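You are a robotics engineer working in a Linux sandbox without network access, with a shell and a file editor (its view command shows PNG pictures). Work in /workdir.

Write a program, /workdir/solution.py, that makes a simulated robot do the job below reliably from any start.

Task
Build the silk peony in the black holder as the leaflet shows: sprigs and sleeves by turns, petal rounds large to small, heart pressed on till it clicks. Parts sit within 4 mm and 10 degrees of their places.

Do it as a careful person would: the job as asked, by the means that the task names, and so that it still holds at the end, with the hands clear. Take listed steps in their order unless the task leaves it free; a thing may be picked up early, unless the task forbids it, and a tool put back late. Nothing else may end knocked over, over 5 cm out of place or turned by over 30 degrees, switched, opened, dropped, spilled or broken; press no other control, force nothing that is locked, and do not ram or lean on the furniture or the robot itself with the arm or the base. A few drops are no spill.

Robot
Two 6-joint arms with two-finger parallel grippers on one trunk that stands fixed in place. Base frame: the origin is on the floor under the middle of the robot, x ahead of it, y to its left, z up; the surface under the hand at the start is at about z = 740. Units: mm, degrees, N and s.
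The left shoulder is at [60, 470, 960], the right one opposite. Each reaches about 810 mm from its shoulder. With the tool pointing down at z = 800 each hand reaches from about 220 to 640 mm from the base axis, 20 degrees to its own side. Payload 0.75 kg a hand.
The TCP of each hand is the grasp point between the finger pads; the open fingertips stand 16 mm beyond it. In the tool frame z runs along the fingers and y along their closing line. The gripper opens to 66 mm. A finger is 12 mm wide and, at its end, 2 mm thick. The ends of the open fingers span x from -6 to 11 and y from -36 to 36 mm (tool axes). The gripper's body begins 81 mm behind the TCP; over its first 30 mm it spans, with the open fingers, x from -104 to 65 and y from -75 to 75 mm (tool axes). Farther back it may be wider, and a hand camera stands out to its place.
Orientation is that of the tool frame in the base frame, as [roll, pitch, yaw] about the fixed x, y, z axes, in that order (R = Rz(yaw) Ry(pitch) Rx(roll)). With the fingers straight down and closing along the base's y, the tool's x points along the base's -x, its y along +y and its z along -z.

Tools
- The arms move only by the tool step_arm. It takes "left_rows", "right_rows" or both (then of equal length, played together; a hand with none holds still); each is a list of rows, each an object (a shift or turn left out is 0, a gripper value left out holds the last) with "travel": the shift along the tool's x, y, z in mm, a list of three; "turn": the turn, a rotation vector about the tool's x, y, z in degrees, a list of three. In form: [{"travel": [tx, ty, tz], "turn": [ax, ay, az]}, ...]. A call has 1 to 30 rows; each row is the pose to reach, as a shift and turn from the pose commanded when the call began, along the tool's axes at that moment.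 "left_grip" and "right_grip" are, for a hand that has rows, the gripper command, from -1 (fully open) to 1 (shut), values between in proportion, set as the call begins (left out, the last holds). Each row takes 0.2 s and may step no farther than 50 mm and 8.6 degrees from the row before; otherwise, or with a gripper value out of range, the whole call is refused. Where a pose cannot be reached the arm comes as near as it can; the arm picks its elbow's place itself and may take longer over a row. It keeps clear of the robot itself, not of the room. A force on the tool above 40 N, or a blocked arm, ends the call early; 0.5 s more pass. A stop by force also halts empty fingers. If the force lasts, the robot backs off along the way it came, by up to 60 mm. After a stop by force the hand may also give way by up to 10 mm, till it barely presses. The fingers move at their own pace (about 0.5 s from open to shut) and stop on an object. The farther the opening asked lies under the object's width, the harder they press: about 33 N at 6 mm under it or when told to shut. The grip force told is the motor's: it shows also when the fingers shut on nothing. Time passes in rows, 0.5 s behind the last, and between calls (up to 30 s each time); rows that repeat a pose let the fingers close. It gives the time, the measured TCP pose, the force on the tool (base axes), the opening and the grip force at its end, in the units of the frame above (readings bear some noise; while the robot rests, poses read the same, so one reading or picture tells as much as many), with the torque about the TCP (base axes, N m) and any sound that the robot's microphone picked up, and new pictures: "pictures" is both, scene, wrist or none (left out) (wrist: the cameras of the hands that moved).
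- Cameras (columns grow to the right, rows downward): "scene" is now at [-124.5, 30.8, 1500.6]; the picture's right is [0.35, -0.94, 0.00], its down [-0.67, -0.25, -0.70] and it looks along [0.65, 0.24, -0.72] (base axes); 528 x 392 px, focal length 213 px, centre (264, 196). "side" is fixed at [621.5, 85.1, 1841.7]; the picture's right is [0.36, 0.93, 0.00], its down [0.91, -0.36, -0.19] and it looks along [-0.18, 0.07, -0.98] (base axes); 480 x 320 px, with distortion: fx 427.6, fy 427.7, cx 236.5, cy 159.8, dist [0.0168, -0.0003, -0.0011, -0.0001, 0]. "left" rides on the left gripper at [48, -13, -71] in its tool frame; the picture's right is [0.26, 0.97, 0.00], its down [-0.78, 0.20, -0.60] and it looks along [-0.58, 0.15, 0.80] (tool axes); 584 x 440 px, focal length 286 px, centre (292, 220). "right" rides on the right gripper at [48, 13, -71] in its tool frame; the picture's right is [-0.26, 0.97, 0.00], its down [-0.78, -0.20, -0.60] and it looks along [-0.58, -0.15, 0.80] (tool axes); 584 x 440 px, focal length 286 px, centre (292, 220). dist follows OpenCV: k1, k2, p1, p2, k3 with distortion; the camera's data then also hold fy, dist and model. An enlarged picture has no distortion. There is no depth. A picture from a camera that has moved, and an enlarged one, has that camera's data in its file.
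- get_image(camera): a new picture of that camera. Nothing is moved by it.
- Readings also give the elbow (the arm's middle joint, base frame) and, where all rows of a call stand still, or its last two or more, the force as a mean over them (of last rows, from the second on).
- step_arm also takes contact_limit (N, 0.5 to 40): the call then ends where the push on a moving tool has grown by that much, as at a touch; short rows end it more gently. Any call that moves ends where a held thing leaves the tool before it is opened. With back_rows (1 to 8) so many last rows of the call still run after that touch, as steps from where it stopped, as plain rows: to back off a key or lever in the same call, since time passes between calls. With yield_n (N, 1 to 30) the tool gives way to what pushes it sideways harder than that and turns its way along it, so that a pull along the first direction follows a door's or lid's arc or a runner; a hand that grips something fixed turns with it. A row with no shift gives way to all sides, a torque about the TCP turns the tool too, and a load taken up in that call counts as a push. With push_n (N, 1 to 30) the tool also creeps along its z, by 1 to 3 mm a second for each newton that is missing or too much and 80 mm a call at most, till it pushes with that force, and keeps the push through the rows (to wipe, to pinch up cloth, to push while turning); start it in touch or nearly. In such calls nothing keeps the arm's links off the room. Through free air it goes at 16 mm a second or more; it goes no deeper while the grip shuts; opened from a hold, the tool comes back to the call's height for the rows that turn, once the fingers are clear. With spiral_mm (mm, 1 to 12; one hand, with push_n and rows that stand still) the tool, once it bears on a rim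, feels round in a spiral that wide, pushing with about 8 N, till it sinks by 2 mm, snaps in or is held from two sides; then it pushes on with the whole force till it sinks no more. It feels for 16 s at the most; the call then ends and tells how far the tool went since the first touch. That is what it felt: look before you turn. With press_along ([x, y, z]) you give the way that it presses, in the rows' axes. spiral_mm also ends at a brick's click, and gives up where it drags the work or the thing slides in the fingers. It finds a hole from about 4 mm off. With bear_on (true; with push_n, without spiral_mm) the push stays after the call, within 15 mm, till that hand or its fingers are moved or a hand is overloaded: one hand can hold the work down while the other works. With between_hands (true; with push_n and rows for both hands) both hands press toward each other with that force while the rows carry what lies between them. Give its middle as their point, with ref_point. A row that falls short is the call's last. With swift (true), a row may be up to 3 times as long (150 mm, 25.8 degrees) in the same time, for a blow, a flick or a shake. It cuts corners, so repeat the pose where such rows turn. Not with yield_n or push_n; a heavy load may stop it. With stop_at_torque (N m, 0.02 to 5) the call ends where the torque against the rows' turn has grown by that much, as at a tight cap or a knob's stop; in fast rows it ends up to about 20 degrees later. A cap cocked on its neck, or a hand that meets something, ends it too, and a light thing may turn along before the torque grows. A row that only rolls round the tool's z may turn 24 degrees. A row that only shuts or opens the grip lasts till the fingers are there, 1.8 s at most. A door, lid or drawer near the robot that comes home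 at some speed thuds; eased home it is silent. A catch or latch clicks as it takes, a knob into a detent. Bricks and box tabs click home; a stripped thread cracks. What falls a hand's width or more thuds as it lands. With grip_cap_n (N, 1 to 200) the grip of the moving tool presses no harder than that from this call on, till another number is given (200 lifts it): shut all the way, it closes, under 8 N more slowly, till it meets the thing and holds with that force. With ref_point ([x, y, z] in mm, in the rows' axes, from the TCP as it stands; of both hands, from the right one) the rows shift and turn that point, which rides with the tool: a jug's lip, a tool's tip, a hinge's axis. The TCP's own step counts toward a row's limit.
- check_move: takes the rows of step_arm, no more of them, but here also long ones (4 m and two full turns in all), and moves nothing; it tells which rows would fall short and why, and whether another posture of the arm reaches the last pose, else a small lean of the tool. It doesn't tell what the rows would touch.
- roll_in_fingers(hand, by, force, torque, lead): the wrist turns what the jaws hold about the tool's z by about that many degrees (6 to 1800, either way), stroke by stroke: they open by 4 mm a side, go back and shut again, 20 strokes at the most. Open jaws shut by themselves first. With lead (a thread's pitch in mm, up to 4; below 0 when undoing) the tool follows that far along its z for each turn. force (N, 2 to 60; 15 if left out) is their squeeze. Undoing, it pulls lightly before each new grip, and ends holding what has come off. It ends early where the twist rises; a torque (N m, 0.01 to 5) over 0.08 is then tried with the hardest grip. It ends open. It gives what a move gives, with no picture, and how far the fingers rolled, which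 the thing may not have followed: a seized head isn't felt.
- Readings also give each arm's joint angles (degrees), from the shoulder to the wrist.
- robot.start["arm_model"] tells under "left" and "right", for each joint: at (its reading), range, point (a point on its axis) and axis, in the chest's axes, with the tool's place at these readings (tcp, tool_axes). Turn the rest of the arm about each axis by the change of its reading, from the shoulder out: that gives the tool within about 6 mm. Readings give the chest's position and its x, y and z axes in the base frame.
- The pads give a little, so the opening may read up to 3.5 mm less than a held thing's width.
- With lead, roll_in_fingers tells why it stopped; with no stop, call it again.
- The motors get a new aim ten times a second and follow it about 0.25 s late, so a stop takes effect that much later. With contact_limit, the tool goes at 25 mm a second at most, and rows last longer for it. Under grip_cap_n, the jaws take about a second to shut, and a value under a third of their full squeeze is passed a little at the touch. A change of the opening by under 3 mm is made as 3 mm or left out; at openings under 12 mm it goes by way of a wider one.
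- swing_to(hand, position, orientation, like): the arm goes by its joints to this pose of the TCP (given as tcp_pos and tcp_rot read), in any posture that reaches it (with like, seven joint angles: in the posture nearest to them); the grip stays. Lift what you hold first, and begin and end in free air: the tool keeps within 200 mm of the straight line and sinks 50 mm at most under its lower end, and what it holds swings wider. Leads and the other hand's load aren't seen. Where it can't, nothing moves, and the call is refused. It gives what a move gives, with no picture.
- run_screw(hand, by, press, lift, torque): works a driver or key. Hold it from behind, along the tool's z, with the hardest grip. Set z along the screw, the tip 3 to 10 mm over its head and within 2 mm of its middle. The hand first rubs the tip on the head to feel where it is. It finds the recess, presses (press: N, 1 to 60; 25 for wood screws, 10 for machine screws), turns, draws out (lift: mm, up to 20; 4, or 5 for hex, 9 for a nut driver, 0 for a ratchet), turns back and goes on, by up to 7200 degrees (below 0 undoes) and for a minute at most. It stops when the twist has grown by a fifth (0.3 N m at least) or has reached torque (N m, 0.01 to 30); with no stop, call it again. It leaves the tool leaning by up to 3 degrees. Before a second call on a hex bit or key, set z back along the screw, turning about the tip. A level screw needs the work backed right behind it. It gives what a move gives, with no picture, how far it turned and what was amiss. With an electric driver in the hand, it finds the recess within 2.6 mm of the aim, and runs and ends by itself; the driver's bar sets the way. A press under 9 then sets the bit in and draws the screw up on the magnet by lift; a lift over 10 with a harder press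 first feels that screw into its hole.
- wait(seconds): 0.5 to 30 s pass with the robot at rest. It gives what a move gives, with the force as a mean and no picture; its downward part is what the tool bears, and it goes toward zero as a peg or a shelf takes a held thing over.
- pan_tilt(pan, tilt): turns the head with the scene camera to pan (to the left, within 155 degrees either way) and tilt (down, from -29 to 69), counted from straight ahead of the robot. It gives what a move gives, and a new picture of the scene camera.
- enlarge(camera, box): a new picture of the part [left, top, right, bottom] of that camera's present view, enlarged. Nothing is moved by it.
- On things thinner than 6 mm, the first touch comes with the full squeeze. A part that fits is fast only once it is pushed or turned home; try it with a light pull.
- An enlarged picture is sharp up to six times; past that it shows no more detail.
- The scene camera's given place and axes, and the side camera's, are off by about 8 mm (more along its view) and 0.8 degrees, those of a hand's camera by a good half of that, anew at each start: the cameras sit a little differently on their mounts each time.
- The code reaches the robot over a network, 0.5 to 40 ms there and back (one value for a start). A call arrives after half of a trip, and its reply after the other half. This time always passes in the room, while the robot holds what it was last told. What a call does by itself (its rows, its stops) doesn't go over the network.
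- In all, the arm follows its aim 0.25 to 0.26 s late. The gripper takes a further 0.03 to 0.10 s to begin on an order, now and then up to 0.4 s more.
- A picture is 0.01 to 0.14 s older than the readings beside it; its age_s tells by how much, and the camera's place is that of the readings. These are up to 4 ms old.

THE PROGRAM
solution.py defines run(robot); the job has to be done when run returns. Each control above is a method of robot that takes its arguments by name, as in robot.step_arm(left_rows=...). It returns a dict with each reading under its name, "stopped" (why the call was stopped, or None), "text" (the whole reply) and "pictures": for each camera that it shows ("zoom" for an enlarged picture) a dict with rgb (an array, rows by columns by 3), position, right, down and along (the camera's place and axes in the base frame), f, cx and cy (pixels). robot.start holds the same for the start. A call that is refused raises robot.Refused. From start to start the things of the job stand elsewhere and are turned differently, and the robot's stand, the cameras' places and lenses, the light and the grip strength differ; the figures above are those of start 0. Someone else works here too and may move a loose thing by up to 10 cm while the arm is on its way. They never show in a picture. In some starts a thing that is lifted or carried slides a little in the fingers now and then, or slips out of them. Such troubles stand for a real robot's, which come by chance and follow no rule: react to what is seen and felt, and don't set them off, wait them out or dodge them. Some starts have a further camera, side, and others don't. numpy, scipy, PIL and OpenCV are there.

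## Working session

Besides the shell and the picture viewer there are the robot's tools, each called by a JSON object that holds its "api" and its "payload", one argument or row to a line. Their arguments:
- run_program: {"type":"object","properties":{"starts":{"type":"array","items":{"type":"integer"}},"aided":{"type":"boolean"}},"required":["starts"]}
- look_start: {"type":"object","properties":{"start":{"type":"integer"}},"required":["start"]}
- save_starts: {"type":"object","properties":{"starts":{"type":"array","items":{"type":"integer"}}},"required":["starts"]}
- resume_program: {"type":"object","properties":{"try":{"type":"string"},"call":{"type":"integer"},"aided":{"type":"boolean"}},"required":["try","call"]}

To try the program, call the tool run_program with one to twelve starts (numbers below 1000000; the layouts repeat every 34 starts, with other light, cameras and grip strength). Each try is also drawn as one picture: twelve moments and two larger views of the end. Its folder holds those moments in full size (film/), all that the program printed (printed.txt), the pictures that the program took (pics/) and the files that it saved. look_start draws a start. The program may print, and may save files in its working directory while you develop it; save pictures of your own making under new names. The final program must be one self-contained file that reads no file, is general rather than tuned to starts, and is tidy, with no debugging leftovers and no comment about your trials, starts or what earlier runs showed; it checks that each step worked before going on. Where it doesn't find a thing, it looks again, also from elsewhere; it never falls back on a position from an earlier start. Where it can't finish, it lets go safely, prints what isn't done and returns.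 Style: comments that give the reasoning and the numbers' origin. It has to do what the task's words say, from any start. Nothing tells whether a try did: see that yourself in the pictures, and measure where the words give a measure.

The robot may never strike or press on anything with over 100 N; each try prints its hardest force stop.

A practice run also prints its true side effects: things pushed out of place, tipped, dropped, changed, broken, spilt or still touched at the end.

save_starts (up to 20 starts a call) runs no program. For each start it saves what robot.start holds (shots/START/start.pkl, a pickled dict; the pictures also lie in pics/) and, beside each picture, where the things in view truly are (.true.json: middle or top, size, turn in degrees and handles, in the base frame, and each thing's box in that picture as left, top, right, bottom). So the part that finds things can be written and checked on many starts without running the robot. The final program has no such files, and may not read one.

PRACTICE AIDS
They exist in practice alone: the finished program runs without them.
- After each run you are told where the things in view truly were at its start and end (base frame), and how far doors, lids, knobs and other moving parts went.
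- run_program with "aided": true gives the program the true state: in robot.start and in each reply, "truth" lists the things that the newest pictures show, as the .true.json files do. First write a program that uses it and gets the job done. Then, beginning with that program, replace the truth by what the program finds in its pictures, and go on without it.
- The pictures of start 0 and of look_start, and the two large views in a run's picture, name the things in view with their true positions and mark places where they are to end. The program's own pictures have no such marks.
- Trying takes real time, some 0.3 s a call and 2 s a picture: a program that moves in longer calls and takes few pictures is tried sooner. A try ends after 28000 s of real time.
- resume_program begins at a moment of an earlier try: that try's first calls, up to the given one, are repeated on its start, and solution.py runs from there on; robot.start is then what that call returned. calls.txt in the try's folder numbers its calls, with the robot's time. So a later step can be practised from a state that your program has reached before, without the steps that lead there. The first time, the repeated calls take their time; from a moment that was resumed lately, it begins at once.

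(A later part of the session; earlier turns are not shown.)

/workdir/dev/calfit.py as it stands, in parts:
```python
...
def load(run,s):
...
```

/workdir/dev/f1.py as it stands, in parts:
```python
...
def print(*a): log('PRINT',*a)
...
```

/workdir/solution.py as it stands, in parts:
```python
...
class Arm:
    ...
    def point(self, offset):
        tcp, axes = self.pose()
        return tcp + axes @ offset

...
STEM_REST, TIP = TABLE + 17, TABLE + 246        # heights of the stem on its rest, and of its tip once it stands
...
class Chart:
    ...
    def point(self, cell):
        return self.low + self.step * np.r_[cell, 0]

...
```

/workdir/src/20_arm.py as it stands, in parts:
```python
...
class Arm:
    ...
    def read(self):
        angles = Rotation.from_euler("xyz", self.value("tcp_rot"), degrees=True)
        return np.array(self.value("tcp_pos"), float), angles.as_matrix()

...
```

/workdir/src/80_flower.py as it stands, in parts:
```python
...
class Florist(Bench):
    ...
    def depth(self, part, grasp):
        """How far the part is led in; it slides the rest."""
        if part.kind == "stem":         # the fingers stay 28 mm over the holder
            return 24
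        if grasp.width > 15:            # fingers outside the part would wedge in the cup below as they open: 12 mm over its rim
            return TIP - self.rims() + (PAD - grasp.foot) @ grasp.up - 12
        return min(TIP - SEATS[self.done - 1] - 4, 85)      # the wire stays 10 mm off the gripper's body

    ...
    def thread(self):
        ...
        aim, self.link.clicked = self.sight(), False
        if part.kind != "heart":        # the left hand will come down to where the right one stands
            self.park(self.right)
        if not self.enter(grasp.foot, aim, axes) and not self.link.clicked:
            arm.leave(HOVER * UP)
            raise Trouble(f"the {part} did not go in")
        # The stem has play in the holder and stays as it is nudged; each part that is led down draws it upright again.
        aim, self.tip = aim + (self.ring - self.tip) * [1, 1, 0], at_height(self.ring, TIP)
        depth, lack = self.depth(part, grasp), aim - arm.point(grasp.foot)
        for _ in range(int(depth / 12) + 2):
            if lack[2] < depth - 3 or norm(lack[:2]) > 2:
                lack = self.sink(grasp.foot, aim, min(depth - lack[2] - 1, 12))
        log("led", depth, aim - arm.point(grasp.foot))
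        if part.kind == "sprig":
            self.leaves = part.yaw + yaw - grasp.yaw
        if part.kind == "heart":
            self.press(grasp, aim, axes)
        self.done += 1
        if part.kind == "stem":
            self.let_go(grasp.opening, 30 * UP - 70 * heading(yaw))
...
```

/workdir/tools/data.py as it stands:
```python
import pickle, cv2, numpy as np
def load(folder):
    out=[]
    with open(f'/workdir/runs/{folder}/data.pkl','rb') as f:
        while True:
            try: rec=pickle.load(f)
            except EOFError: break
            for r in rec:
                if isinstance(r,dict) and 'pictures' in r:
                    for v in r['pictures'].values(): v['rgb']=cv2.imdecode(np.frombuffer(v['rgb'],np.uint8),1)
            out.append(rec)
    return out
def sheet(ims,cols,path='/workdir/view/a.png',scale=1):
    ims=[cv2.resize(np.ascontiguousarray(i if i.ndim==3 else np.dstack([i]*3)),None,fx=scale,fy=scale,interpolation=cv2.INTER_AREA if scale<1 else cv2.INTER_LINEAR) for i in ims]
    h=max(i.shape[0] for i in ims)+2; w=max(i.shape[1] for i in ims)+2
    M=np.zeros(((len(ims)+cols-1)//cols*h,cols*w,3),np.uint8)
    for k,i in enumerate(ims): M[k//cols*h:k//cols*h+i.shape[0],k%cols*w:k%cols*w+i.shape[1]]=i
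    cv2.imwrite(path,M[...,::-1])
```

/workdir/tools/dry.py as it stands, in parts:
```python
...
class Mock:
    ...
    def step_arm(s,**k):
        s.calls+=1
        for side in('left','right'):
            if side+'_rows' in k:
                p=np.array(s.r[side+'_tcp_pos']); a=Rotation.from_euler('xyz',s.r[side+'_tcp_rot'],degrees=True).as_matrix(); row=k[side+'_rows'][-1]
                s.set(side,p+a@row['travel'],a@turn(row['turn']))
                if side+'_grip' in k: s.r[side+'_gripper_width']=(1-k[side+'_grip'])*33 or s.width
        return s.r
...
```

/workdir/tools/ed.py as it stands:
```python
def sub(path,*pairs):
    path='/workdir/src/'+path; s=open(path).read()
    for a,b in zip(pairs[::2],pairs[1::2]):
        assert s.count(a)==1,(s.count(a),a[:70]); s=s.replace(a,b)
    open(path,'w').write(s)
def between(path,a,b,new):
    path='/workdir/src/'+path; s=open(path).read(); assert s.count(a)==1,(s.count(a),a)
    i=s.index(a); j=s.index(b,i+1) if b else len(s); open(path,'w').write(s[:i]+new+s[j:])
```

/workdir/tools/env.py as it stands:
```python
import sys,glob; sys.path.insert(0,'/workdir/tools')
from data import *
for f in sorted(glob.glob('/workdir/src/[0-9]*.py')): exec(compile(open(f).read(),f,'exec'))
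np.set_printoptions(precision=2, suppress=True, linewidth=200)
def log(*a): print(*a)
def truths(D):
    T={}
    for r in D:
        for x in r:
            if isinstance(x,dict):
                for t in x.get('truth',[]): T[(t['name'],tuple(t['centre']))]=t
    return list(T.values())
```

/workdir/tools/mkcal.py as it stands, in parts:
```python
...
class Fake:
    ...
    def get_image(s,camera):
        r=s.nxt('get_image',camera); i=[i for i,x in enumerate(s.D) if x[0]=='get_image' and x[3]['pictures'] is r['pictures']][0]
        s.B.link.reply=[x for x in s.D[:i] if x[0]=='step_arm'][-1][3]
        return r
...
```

View /workdir/view/b.png

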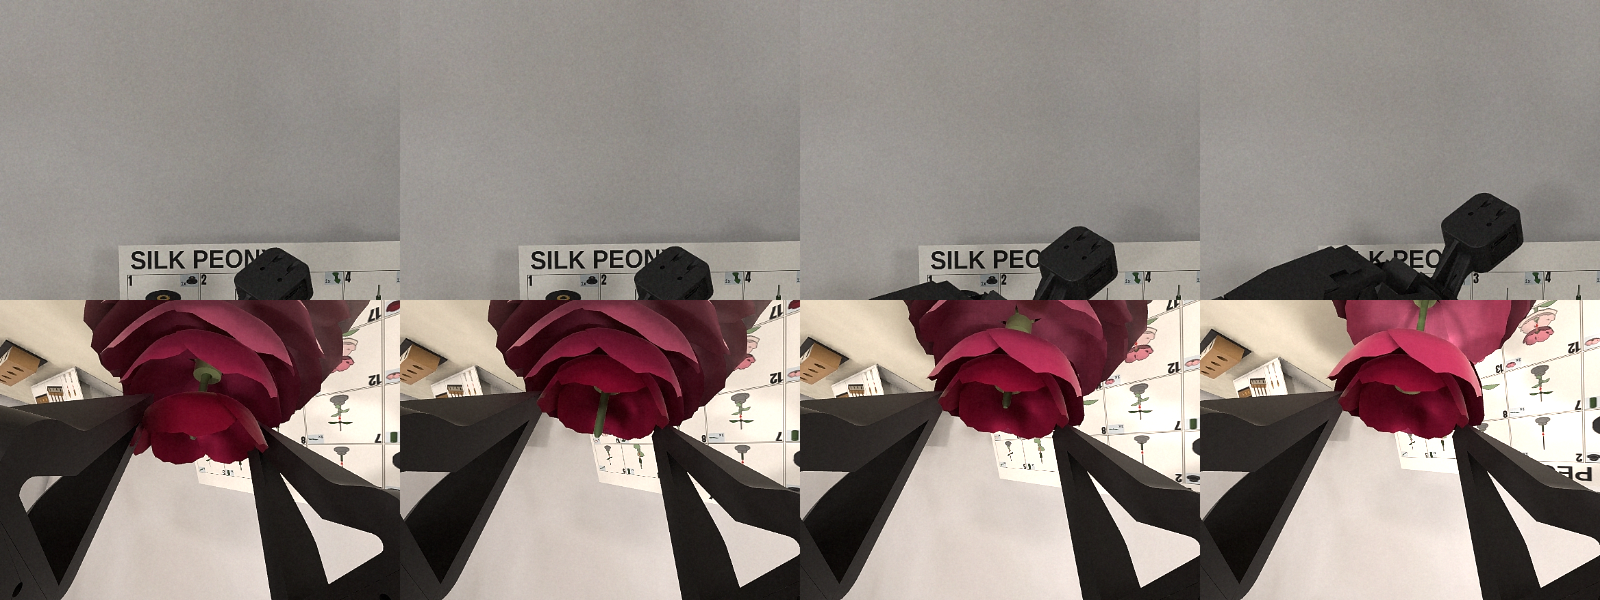

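View /workdir/view/a.png

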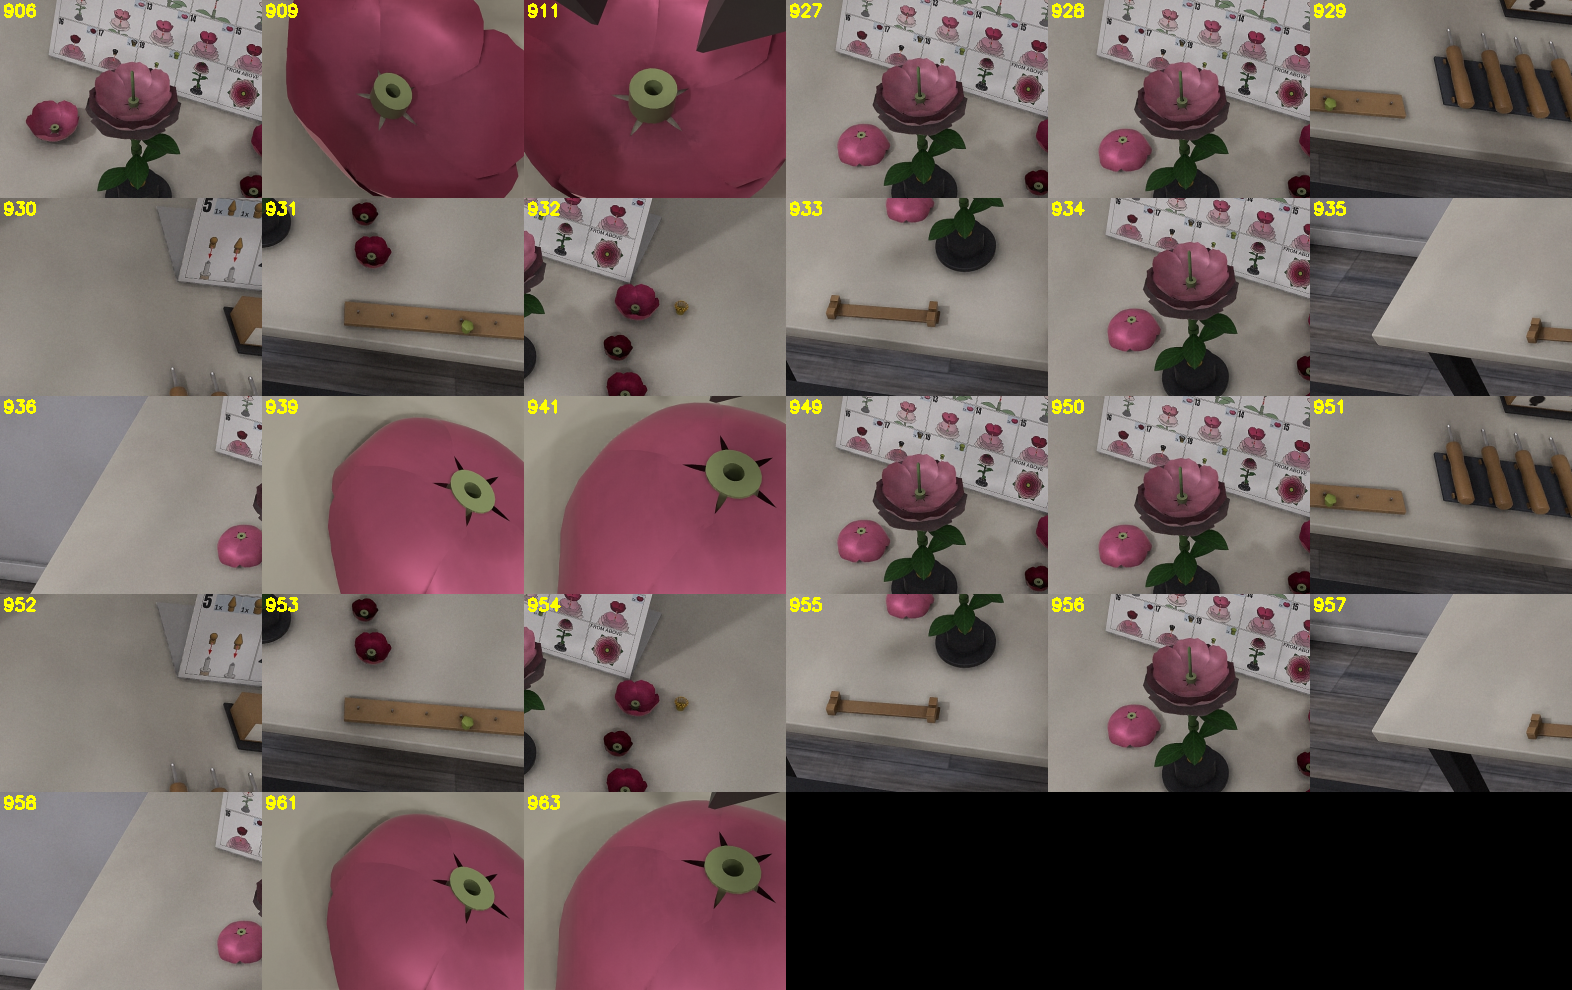

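```bash
cd /workdir; python3 - <<'E'
exec(open('/workdir/tools/env.py').read())
for r in load('095_start337'):
    if r[0]=='step_arm' and r[1] in (942,966,967): print(r[1],r[3]['left_tcp_pos'],r[3]['left_tcp_rot'],r[3]['left_gripper_width'])
E
ls -t dev | head -24 | tr '\n' ' '; echo; grep -l -i -E "flip|head" dev/*.py | tr '\n' ' '; echo; for r in runs/09[0-4]_*; do grep -H "Not finished" $r/printed.txt $r/log.txt 2>/dev/null | cut -c1-150; done; for r in runs/08[0-9]_*; do grep -H "Not finished" $r/printed.txt $r/log.txt 2>/dev/null | cut -c1-150; done
```

```text
942 [423.9, -5.9, 772.9] [176.3, 43.2, 152.0] 54.5
966 [525.7, -7.7, 998.9] [176.1, 42.9, 128.4] 54.4
967 [525.6, -7.8, 998.6] [176.2, 42.9, 128.5] 60.5
p337.py r.py e1.py e0.py e22.py e21.py e20.py seat.py e19.py r4.py r3.py r2.py x1.py r1.py f1.py e18.py e17.py e16.py f3.py f2.py e15.py e14.py e13.py e11.py 
dev/e1.py dev/e14.py dev/e16.py dev/e17.py dev/e18.py dev/lib1.py 
runs/091_start313/printed.txt:Not finished: the 84 mm petal round cannot be reached. Still to go on: 84 mm petal round, 70 mm petal round, 56 mm petal
runs/092_start314/log.txt:1948 2422s PRINT Not finished: the heart is not where it was, or stands on its head. Still to go on: heart
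runs/093_start320/printed.txt:Not finished: the sprig cannot be reached. Still to go on: sprig, sleeve, calyx, 122 mm petal round, 112 mm petal round,
runs/094_start332/printed.txt:Not finished: the 84 mm petal round is not where it was, or stands on its head. Still to go on: 84 mm petal round, 70 mm
runs/094_start337/printed.txt:Not finished: the 70 mm petal round is not in sight. Still to go on: 70 mm petal round, 56 mm petal round, 42 mm petal r
runs/087_start299/log.txt:1150 1485s PRINT Not finished: the 84 mm petal round is not where it was, or stands on its head. Still to go on: 84 mm petal
```

```bash
cd /workdir; python3 - <<'E'
import glob,re,collections
tot=collections.Counter(); ev=[]; nr=0
for f in sorted(glob.glob('runs/0[5-9]*/log.txt')):
    L=open(f).read().split('\n')
    if not any('calibrated' in l for l in L[:80]): continue
    nr+=1; g=None
    for l in L:
        m=re.match(r'(\d+) (\d+)s gripped (.*?) ([\d.]+) (-?[\d.e-]+) (-?\d+) \[',l)
        if m: g=m; tot[m[3][:6]]+=1
        if ('left the tool' in l or 'did not stay' in l) and 'TROUBLE' in l and g:
            n,t=re.match(r'(\d+) (\d+)s',l).groups()
            ev.append((g[3][:6],f.split('/')[1],g[4],g[6],int(n)-int(g[1])))
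print(nr,dict(tot)); print(collections.Counter(e[0] for e in ev))
for e in sorted(ev): 
    if 'mm' in e[0]: print(*e,end=' | ')
E
```

```text
119 {'70 mm ': 239, 'stem': 120, 'sprig': 688, 'sleeve': 524, 'calyx': 222, '122 mm': 126, '112 mm': 113, '98 mm ': 109, '84 mm ': 128, '42 mm ': 183, 'heart': 193, 'stamen': 188, '56 mm ': 133}
Counter({'calyx': 7, '84 mm ': 3, '70 mm ': 2, '112 mm': 2, '122 mm': 2, '56 mm ': 1, '98 mm ': 1})
112 mm 058_start169 11.8 30 17 | 112 mm 077_start277 11.9 18 2 | 122 mm 077_start250 11.7 18 2 | 122 mm 087_start295 11.8 24 13 | 56 mm  055_start143 53.2 30 1 | 70 mm  056_start183 11.9 30 2 | 70 mm  079_start291 11.9 18 2 | 84 mm  051_start106 11.8 18 1 | 84 mm  058_start175 11.6 18 1 | 84 mm  079_start287 11.7 24 2 | 98 mm  058_start172 11.9 34 1 | 
```

```bash
cd /workdir; ls -la --time-style=+%H:%M dev/{r,r1,r2,r3,r4,x1,e0,e1,e19,e20,e21,e22}.py; for f in r2 r4 x1; do echo "== $f"; head -c 1500 dev/$f.py; echo; done; ls -d runs/08[5-9]* runs/090* | tr '\n' ' '
```

```text
-rw-r--r-- 1 agent agent  710 04:48 dev/e0.py
-rw-r--r-- 1 agent agent 1424 09:27 dev/e1.py
-rw-r--r-- 1 agent agent 1490 00:55 dev/e19.py
-rw-r--r-- 1 agent agent  341 01:21 dev/e20.py
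-rw-r--r-- 1 agent agent  543 01:37 dev/e21.py
-rw-r--r-- 1 agent agent  565 02:08 dev/e22.py
-rw-r--r-- 1 agent agent 8335 09:55 dev/r.py
-rw-r--r-- 1 agent agent  137 04:07 dev/r1.py
-rw-r--r-- 1 agent agent  150 14:25 dev/r2.py
-rw-r--r-- 1 agent agent  160 16:13 dev/r3.py
-rw-r--r-- 1 agent agent  160 22:34 dev/r4.py
-rw-r--r-- 1 agent agent 1790 11:21 dev/x1.py
== r2
def main(robot):
    B=resumed(robot); B.recover()
    while B.done<len(STEPS): B.attempt(B.step)
    log('DONE')
def run(robot): guarded(main,robot)

== r4
def main(robot):
    B=resumed(robot); end=min(len(STEPS),B.done+1)
    while B.done<end: B.attempt(B.step)
    log('DONE')
def run(robot): guarded(main,robot)

== x1
def tr(B,tag):
    r=B.robot.get_image(camera='right')
    log(tag,[(t['name'][:9],t['centre'],{k:v for k,v in t.items() if 'tilt' in k or 'lean' in k}) for t in r.get('truth',[]) if t['name'] in('flower heart','flower stem')])
    B.right.look(B.tip+3*UP,60)
def press(self,foot,aim,axes):
    arm=self.left
    for _ in range(3): lack=self.sink(foot,aim,2.5,axes)
    for _ in range(5): lack=self.sink(foot,aim+(self.ring-self.tip)*[1,1,0],0,axes)
    log('seated',lack,arm.value('wrist_force')); tr(self,'held')
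    self.tip=at_height(self.ring,TIP)
Florist.press=press
def push(self):
    arm,heart=self.left,Part('heart',self.tip)
    grasp=Grasp(heart,0,77.6); grasp.foot=np.array([12,0,1.3])-9.5*grasp.up
    yaw,axes=next(filter(None,(self.threading_pose(heart,grasp,bend,False) for bend in (40,29,22))))
    log('yaw',yaw,azimuth_of(arm.outward(self.tip)))
    arm.set_opening(8)
    self.travel(arm,arm.solve(self.tip+self.over(HOVER+10)-axes@grasp.foot,axes))
    self.travel(self.right,self.watch)
    lack=self.line_up(grasp.foot,self.tip+4*UP,axes,1)
    log('over',lack,arm.joints()); tr(self,'over')
    for k in range(40):
        if self.link.clicked or norm(arm.value("wrist_force"))>37 or lack[2]>10: break
        lack=self.sink(grasp.foot,self.tip,2.5,axes)
        log('press',lack,arm.value('wrist_force'),arm.opening())
        if k%6==5: tr(self,'pressing')
    tr(self,'end')
    for _ in range(36):
        if arm.point(grasp.foot)[2]<TIP+6: arm.approach(grasp.foot,at_hei
runs/085_start291 runs/086_start287 runs/087_start295 runs/087_start296 runs/087_start297 runs/087_start298 runs/087_start299 runs/087_start300 runs/087_start301 runs/087_start302 runs/087_start303 runs/087_start304 runs/087_start305 runs/087_start322 runs/088_start287 runs/089_start287 runs/090_start299 
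```

```bash
cd /workdir; python3 - <<'E'
exec(open('tools/ed.py').read())
sub('80_flower.py',"""        depth, lack = self.depth(part, grasp), aim - arm.point(grasp.foot)
""","""        depth, lack = self.depth(part, grasp), aim - arm.point(grasp.foot)
        if grasp.width > 15:            # a part that has slid up in the fingers may cost them only 5 of their 12 mm over the rim
            depth -= max(TIP - aim[2] - 5, 0)
""")
E
cat > dev/p337.py <<'E'
import numpy as np, cv2
from scipy.spatial.transform import Rotation
def run(robot):
    r=robot.start
    def shot(n):
        q=robot.get_image(camera='left')['pictures']['left']['rgb']; cv2.imwrite(f'l{n}.png',q[...,::-1])
    def show(r): print([ r[k] for k in ('left_tcp_pos','left_wrist_force','left_gripper_width')])
    R=Rotation.from_euler('xyz',r['left_tcp_rot'],degrees=True).as_matrix()
    show(r)
    if r['left_tcp_pos'][2]>995:
        r=robot.step_arm(left_rows=[{'travel':(R.T@[0,0,(994-r['left_tcp_pos'][2])*k/2]).tolist()} for k in (1,2)]); show(r)
    shot(0)
    r=robot.step_arm(left_rows=[{}],left_grip=1-60/33); show(r); shot(1)
    for n in (2,3):
        r=robot.step_arm(left_rows=[{'travel':(R.T@[0,0,14*k]).tolist()} for k in (1,2)]); show(r); shot(n)
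E
cp dev/p337.py solution.py
```

```text
(no output)
```

{"api": "resume_program", "payload": {
  "try": "094_start337",
  "call": 959
}}

```text
start 337: the program ran to its end; ended at 1400 s after 8 calls; force stops 0; side effects: none; picture: runs/097_start337/film.png
truly, at the start (base frame, mm): stem holder middle [527.0, -9.0, 760.0], turned -177.0 degrees; flower stem middle [308.0, 52.0, 757.0], turned 180.0 degrees; leaf sprig middle [400.0, -384.0, 746.0], turned -93.0 degrees; stem sleeve middle [426.0, -136.0, 751.0], turned 28.0 degrees; leaf sprig middle [471.0, -333.0, 746.0], turned -86.0 degrees; stem sleeve middle [390.0, -185.0, 751.0], turned -13.0 degrees; leaf sprig middle [538.0, -371.0, 746.0], turned -94.0 degrees; stem sleeve middle [272.0, -476.0, 751.0], turned 77.0 degrees; calyx middle [658.0, -311.0, 746.0], turned -99.0 degrees; petal round middle [622.0, 317.0, 747.0], turned -150.0 degrees; petal round middle [422.0, 173.0, 751.0], turned -84.0 degrees; petal round middle [376.0, 307.0, 754.0], turned 79.0 degrees; petal round middle [557.0, 149.0, 754.0], turned -18.0 degrees; petal round middle [574.0, -180.0, 753.0], turned 3.0 degrees; petal round middle [424.0, -5.0, 752.0], turned 179.0 degrees; petal round middle [491.0, -118.0, 750.0], turned 93.0 degrees
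truly, at the end (base frame, mm): stem holder middle [527.0, -9.0, 760.0], turned -177.0 degrees; flower stem middle [527.0, -10.0, 868.0], turned -83.0 degrees; leaf sprig middle [527.0, -10.0, 849.0], turned -170.0 degrees; stem sleeve middle [527.0, -10.0, 832.0], turned 10.0 degrees; leaf sprig middle [527.0, -10.0, 818.0], turned -43.0 degrees; stem sleeve middle [527.0, -10.0, 863.0], turned 36.0 degrees; leaf sprig middle [527.0, -10.0, 879.0], turned -95.0 degrees; stem sleeve middle [527.0, -9.0, 893.0], turned -107.0 degrees; calyx middle [527.0, -10.0, 910.0], turned -21.0 degrees; petal round middle [526.0, -10.0, 923.0], turned -159.0 degrees; petal round middle [527.0, -10.0, 935.0], turned -72.0 degrees; petal round middle [526.0, -9.0, 945.0], turned 106.0 degrees; petal round middle [527.0, -10.0, 953.0], turned -25.0 degrees; petal round middle [527.0, -9.0, 959.0], turned 46.0 degrees; petal round middle [527.0, -10.0, 965.0], turned 153.0 degrees; petal round middle [491.0, -118.0, 750.0], turned 93.0 degrees
[[524.7, -3.5, 1001.9], [7.3, -7.1, 9.1], 51.8]
[[524.5, -3.6, 996.3], [4.0, -4.1, 6.8], 50.9]
[[524.3, -3.0, 991.8], [0.4, -1.3, 3.2], 59.6]
[[523.1, -1.7, 1004.4], [-9.0, 9.1, -3.5], 59.6]
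[[523.8, -1.8, 1032.8], [-10.7, 10.0, -4.8], 59.6]
```

```bash
cd /workdir; python3 tools/final.py; diff backup/final_094.py solution.py; cp solution.py backup/final_098.py; rm -rf backup/src_098; cp -r src backup/src_098; grep -c -E "log\(|dump\(|open\(" solution.py
```

```text
unused run
1764 lines, widest 155
1626a1627,1628
>         if grasp.width > 15:            # a part that has slid up in the fingers may cost them only 5 of their 12 mm over the rim
>             depth -= max(TIP - aim[2] - 5, 0)
3
```

```bash
cd /workdir; grep -n -E "log\(|dump\(|open\(" solution.py | cut -c1-120; head -24 solution.py
```

```text
402:        level = np.log((cv2.GaussianBlur(rgb.astype(np.float32), (0, 0), blur) + 6) / (white + 6)).astype(np.float32
540:                width = min(CUP_RED, key=lambda w: abs(w + 2 - width) / 10 + abs(np.log((abs(pink) + 0.1) / (CUP_RED
631:            fits &= abs(np.log((abs(cup) + 0.2) / (CUP_RED[part.width] + 0.2))) < 0.3
"""Builds the silk peony in its holder: stem, sprigs and sleeves by turns, calyx, rounds large to small, stamens, heart.

The holes are 5 mm wide, and the arms' readings are degrees off. So the program
  1. finds the parts with the head's camera, and calibrates both arms and that camera on their hubs;
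  2. moves what the left hand could not get at its turn, with either hand, to a free place where it can;
  3. looks at each part closely before gripping it;
  4. holds it over the wire while the right hand's camera measures, from two sides, how far the two are apart;
  5. leads it down, lets go, and checks with the head's camera that it is in its place.
After any mishap it looks at the table anew and tries again in another way. Units are mm, degrees and N.
"""
import contextlib
import copy
import itertools
import re

import cv2
import numpy as np
from scipy import ndimage
from scipy.optimize import least_squares
from scipy.spatial import cKDTree
from scipy.spatial.transform import Rotation

TABLE = 740.0
UP = np.array([0.0, 0.0, 1.0])
```

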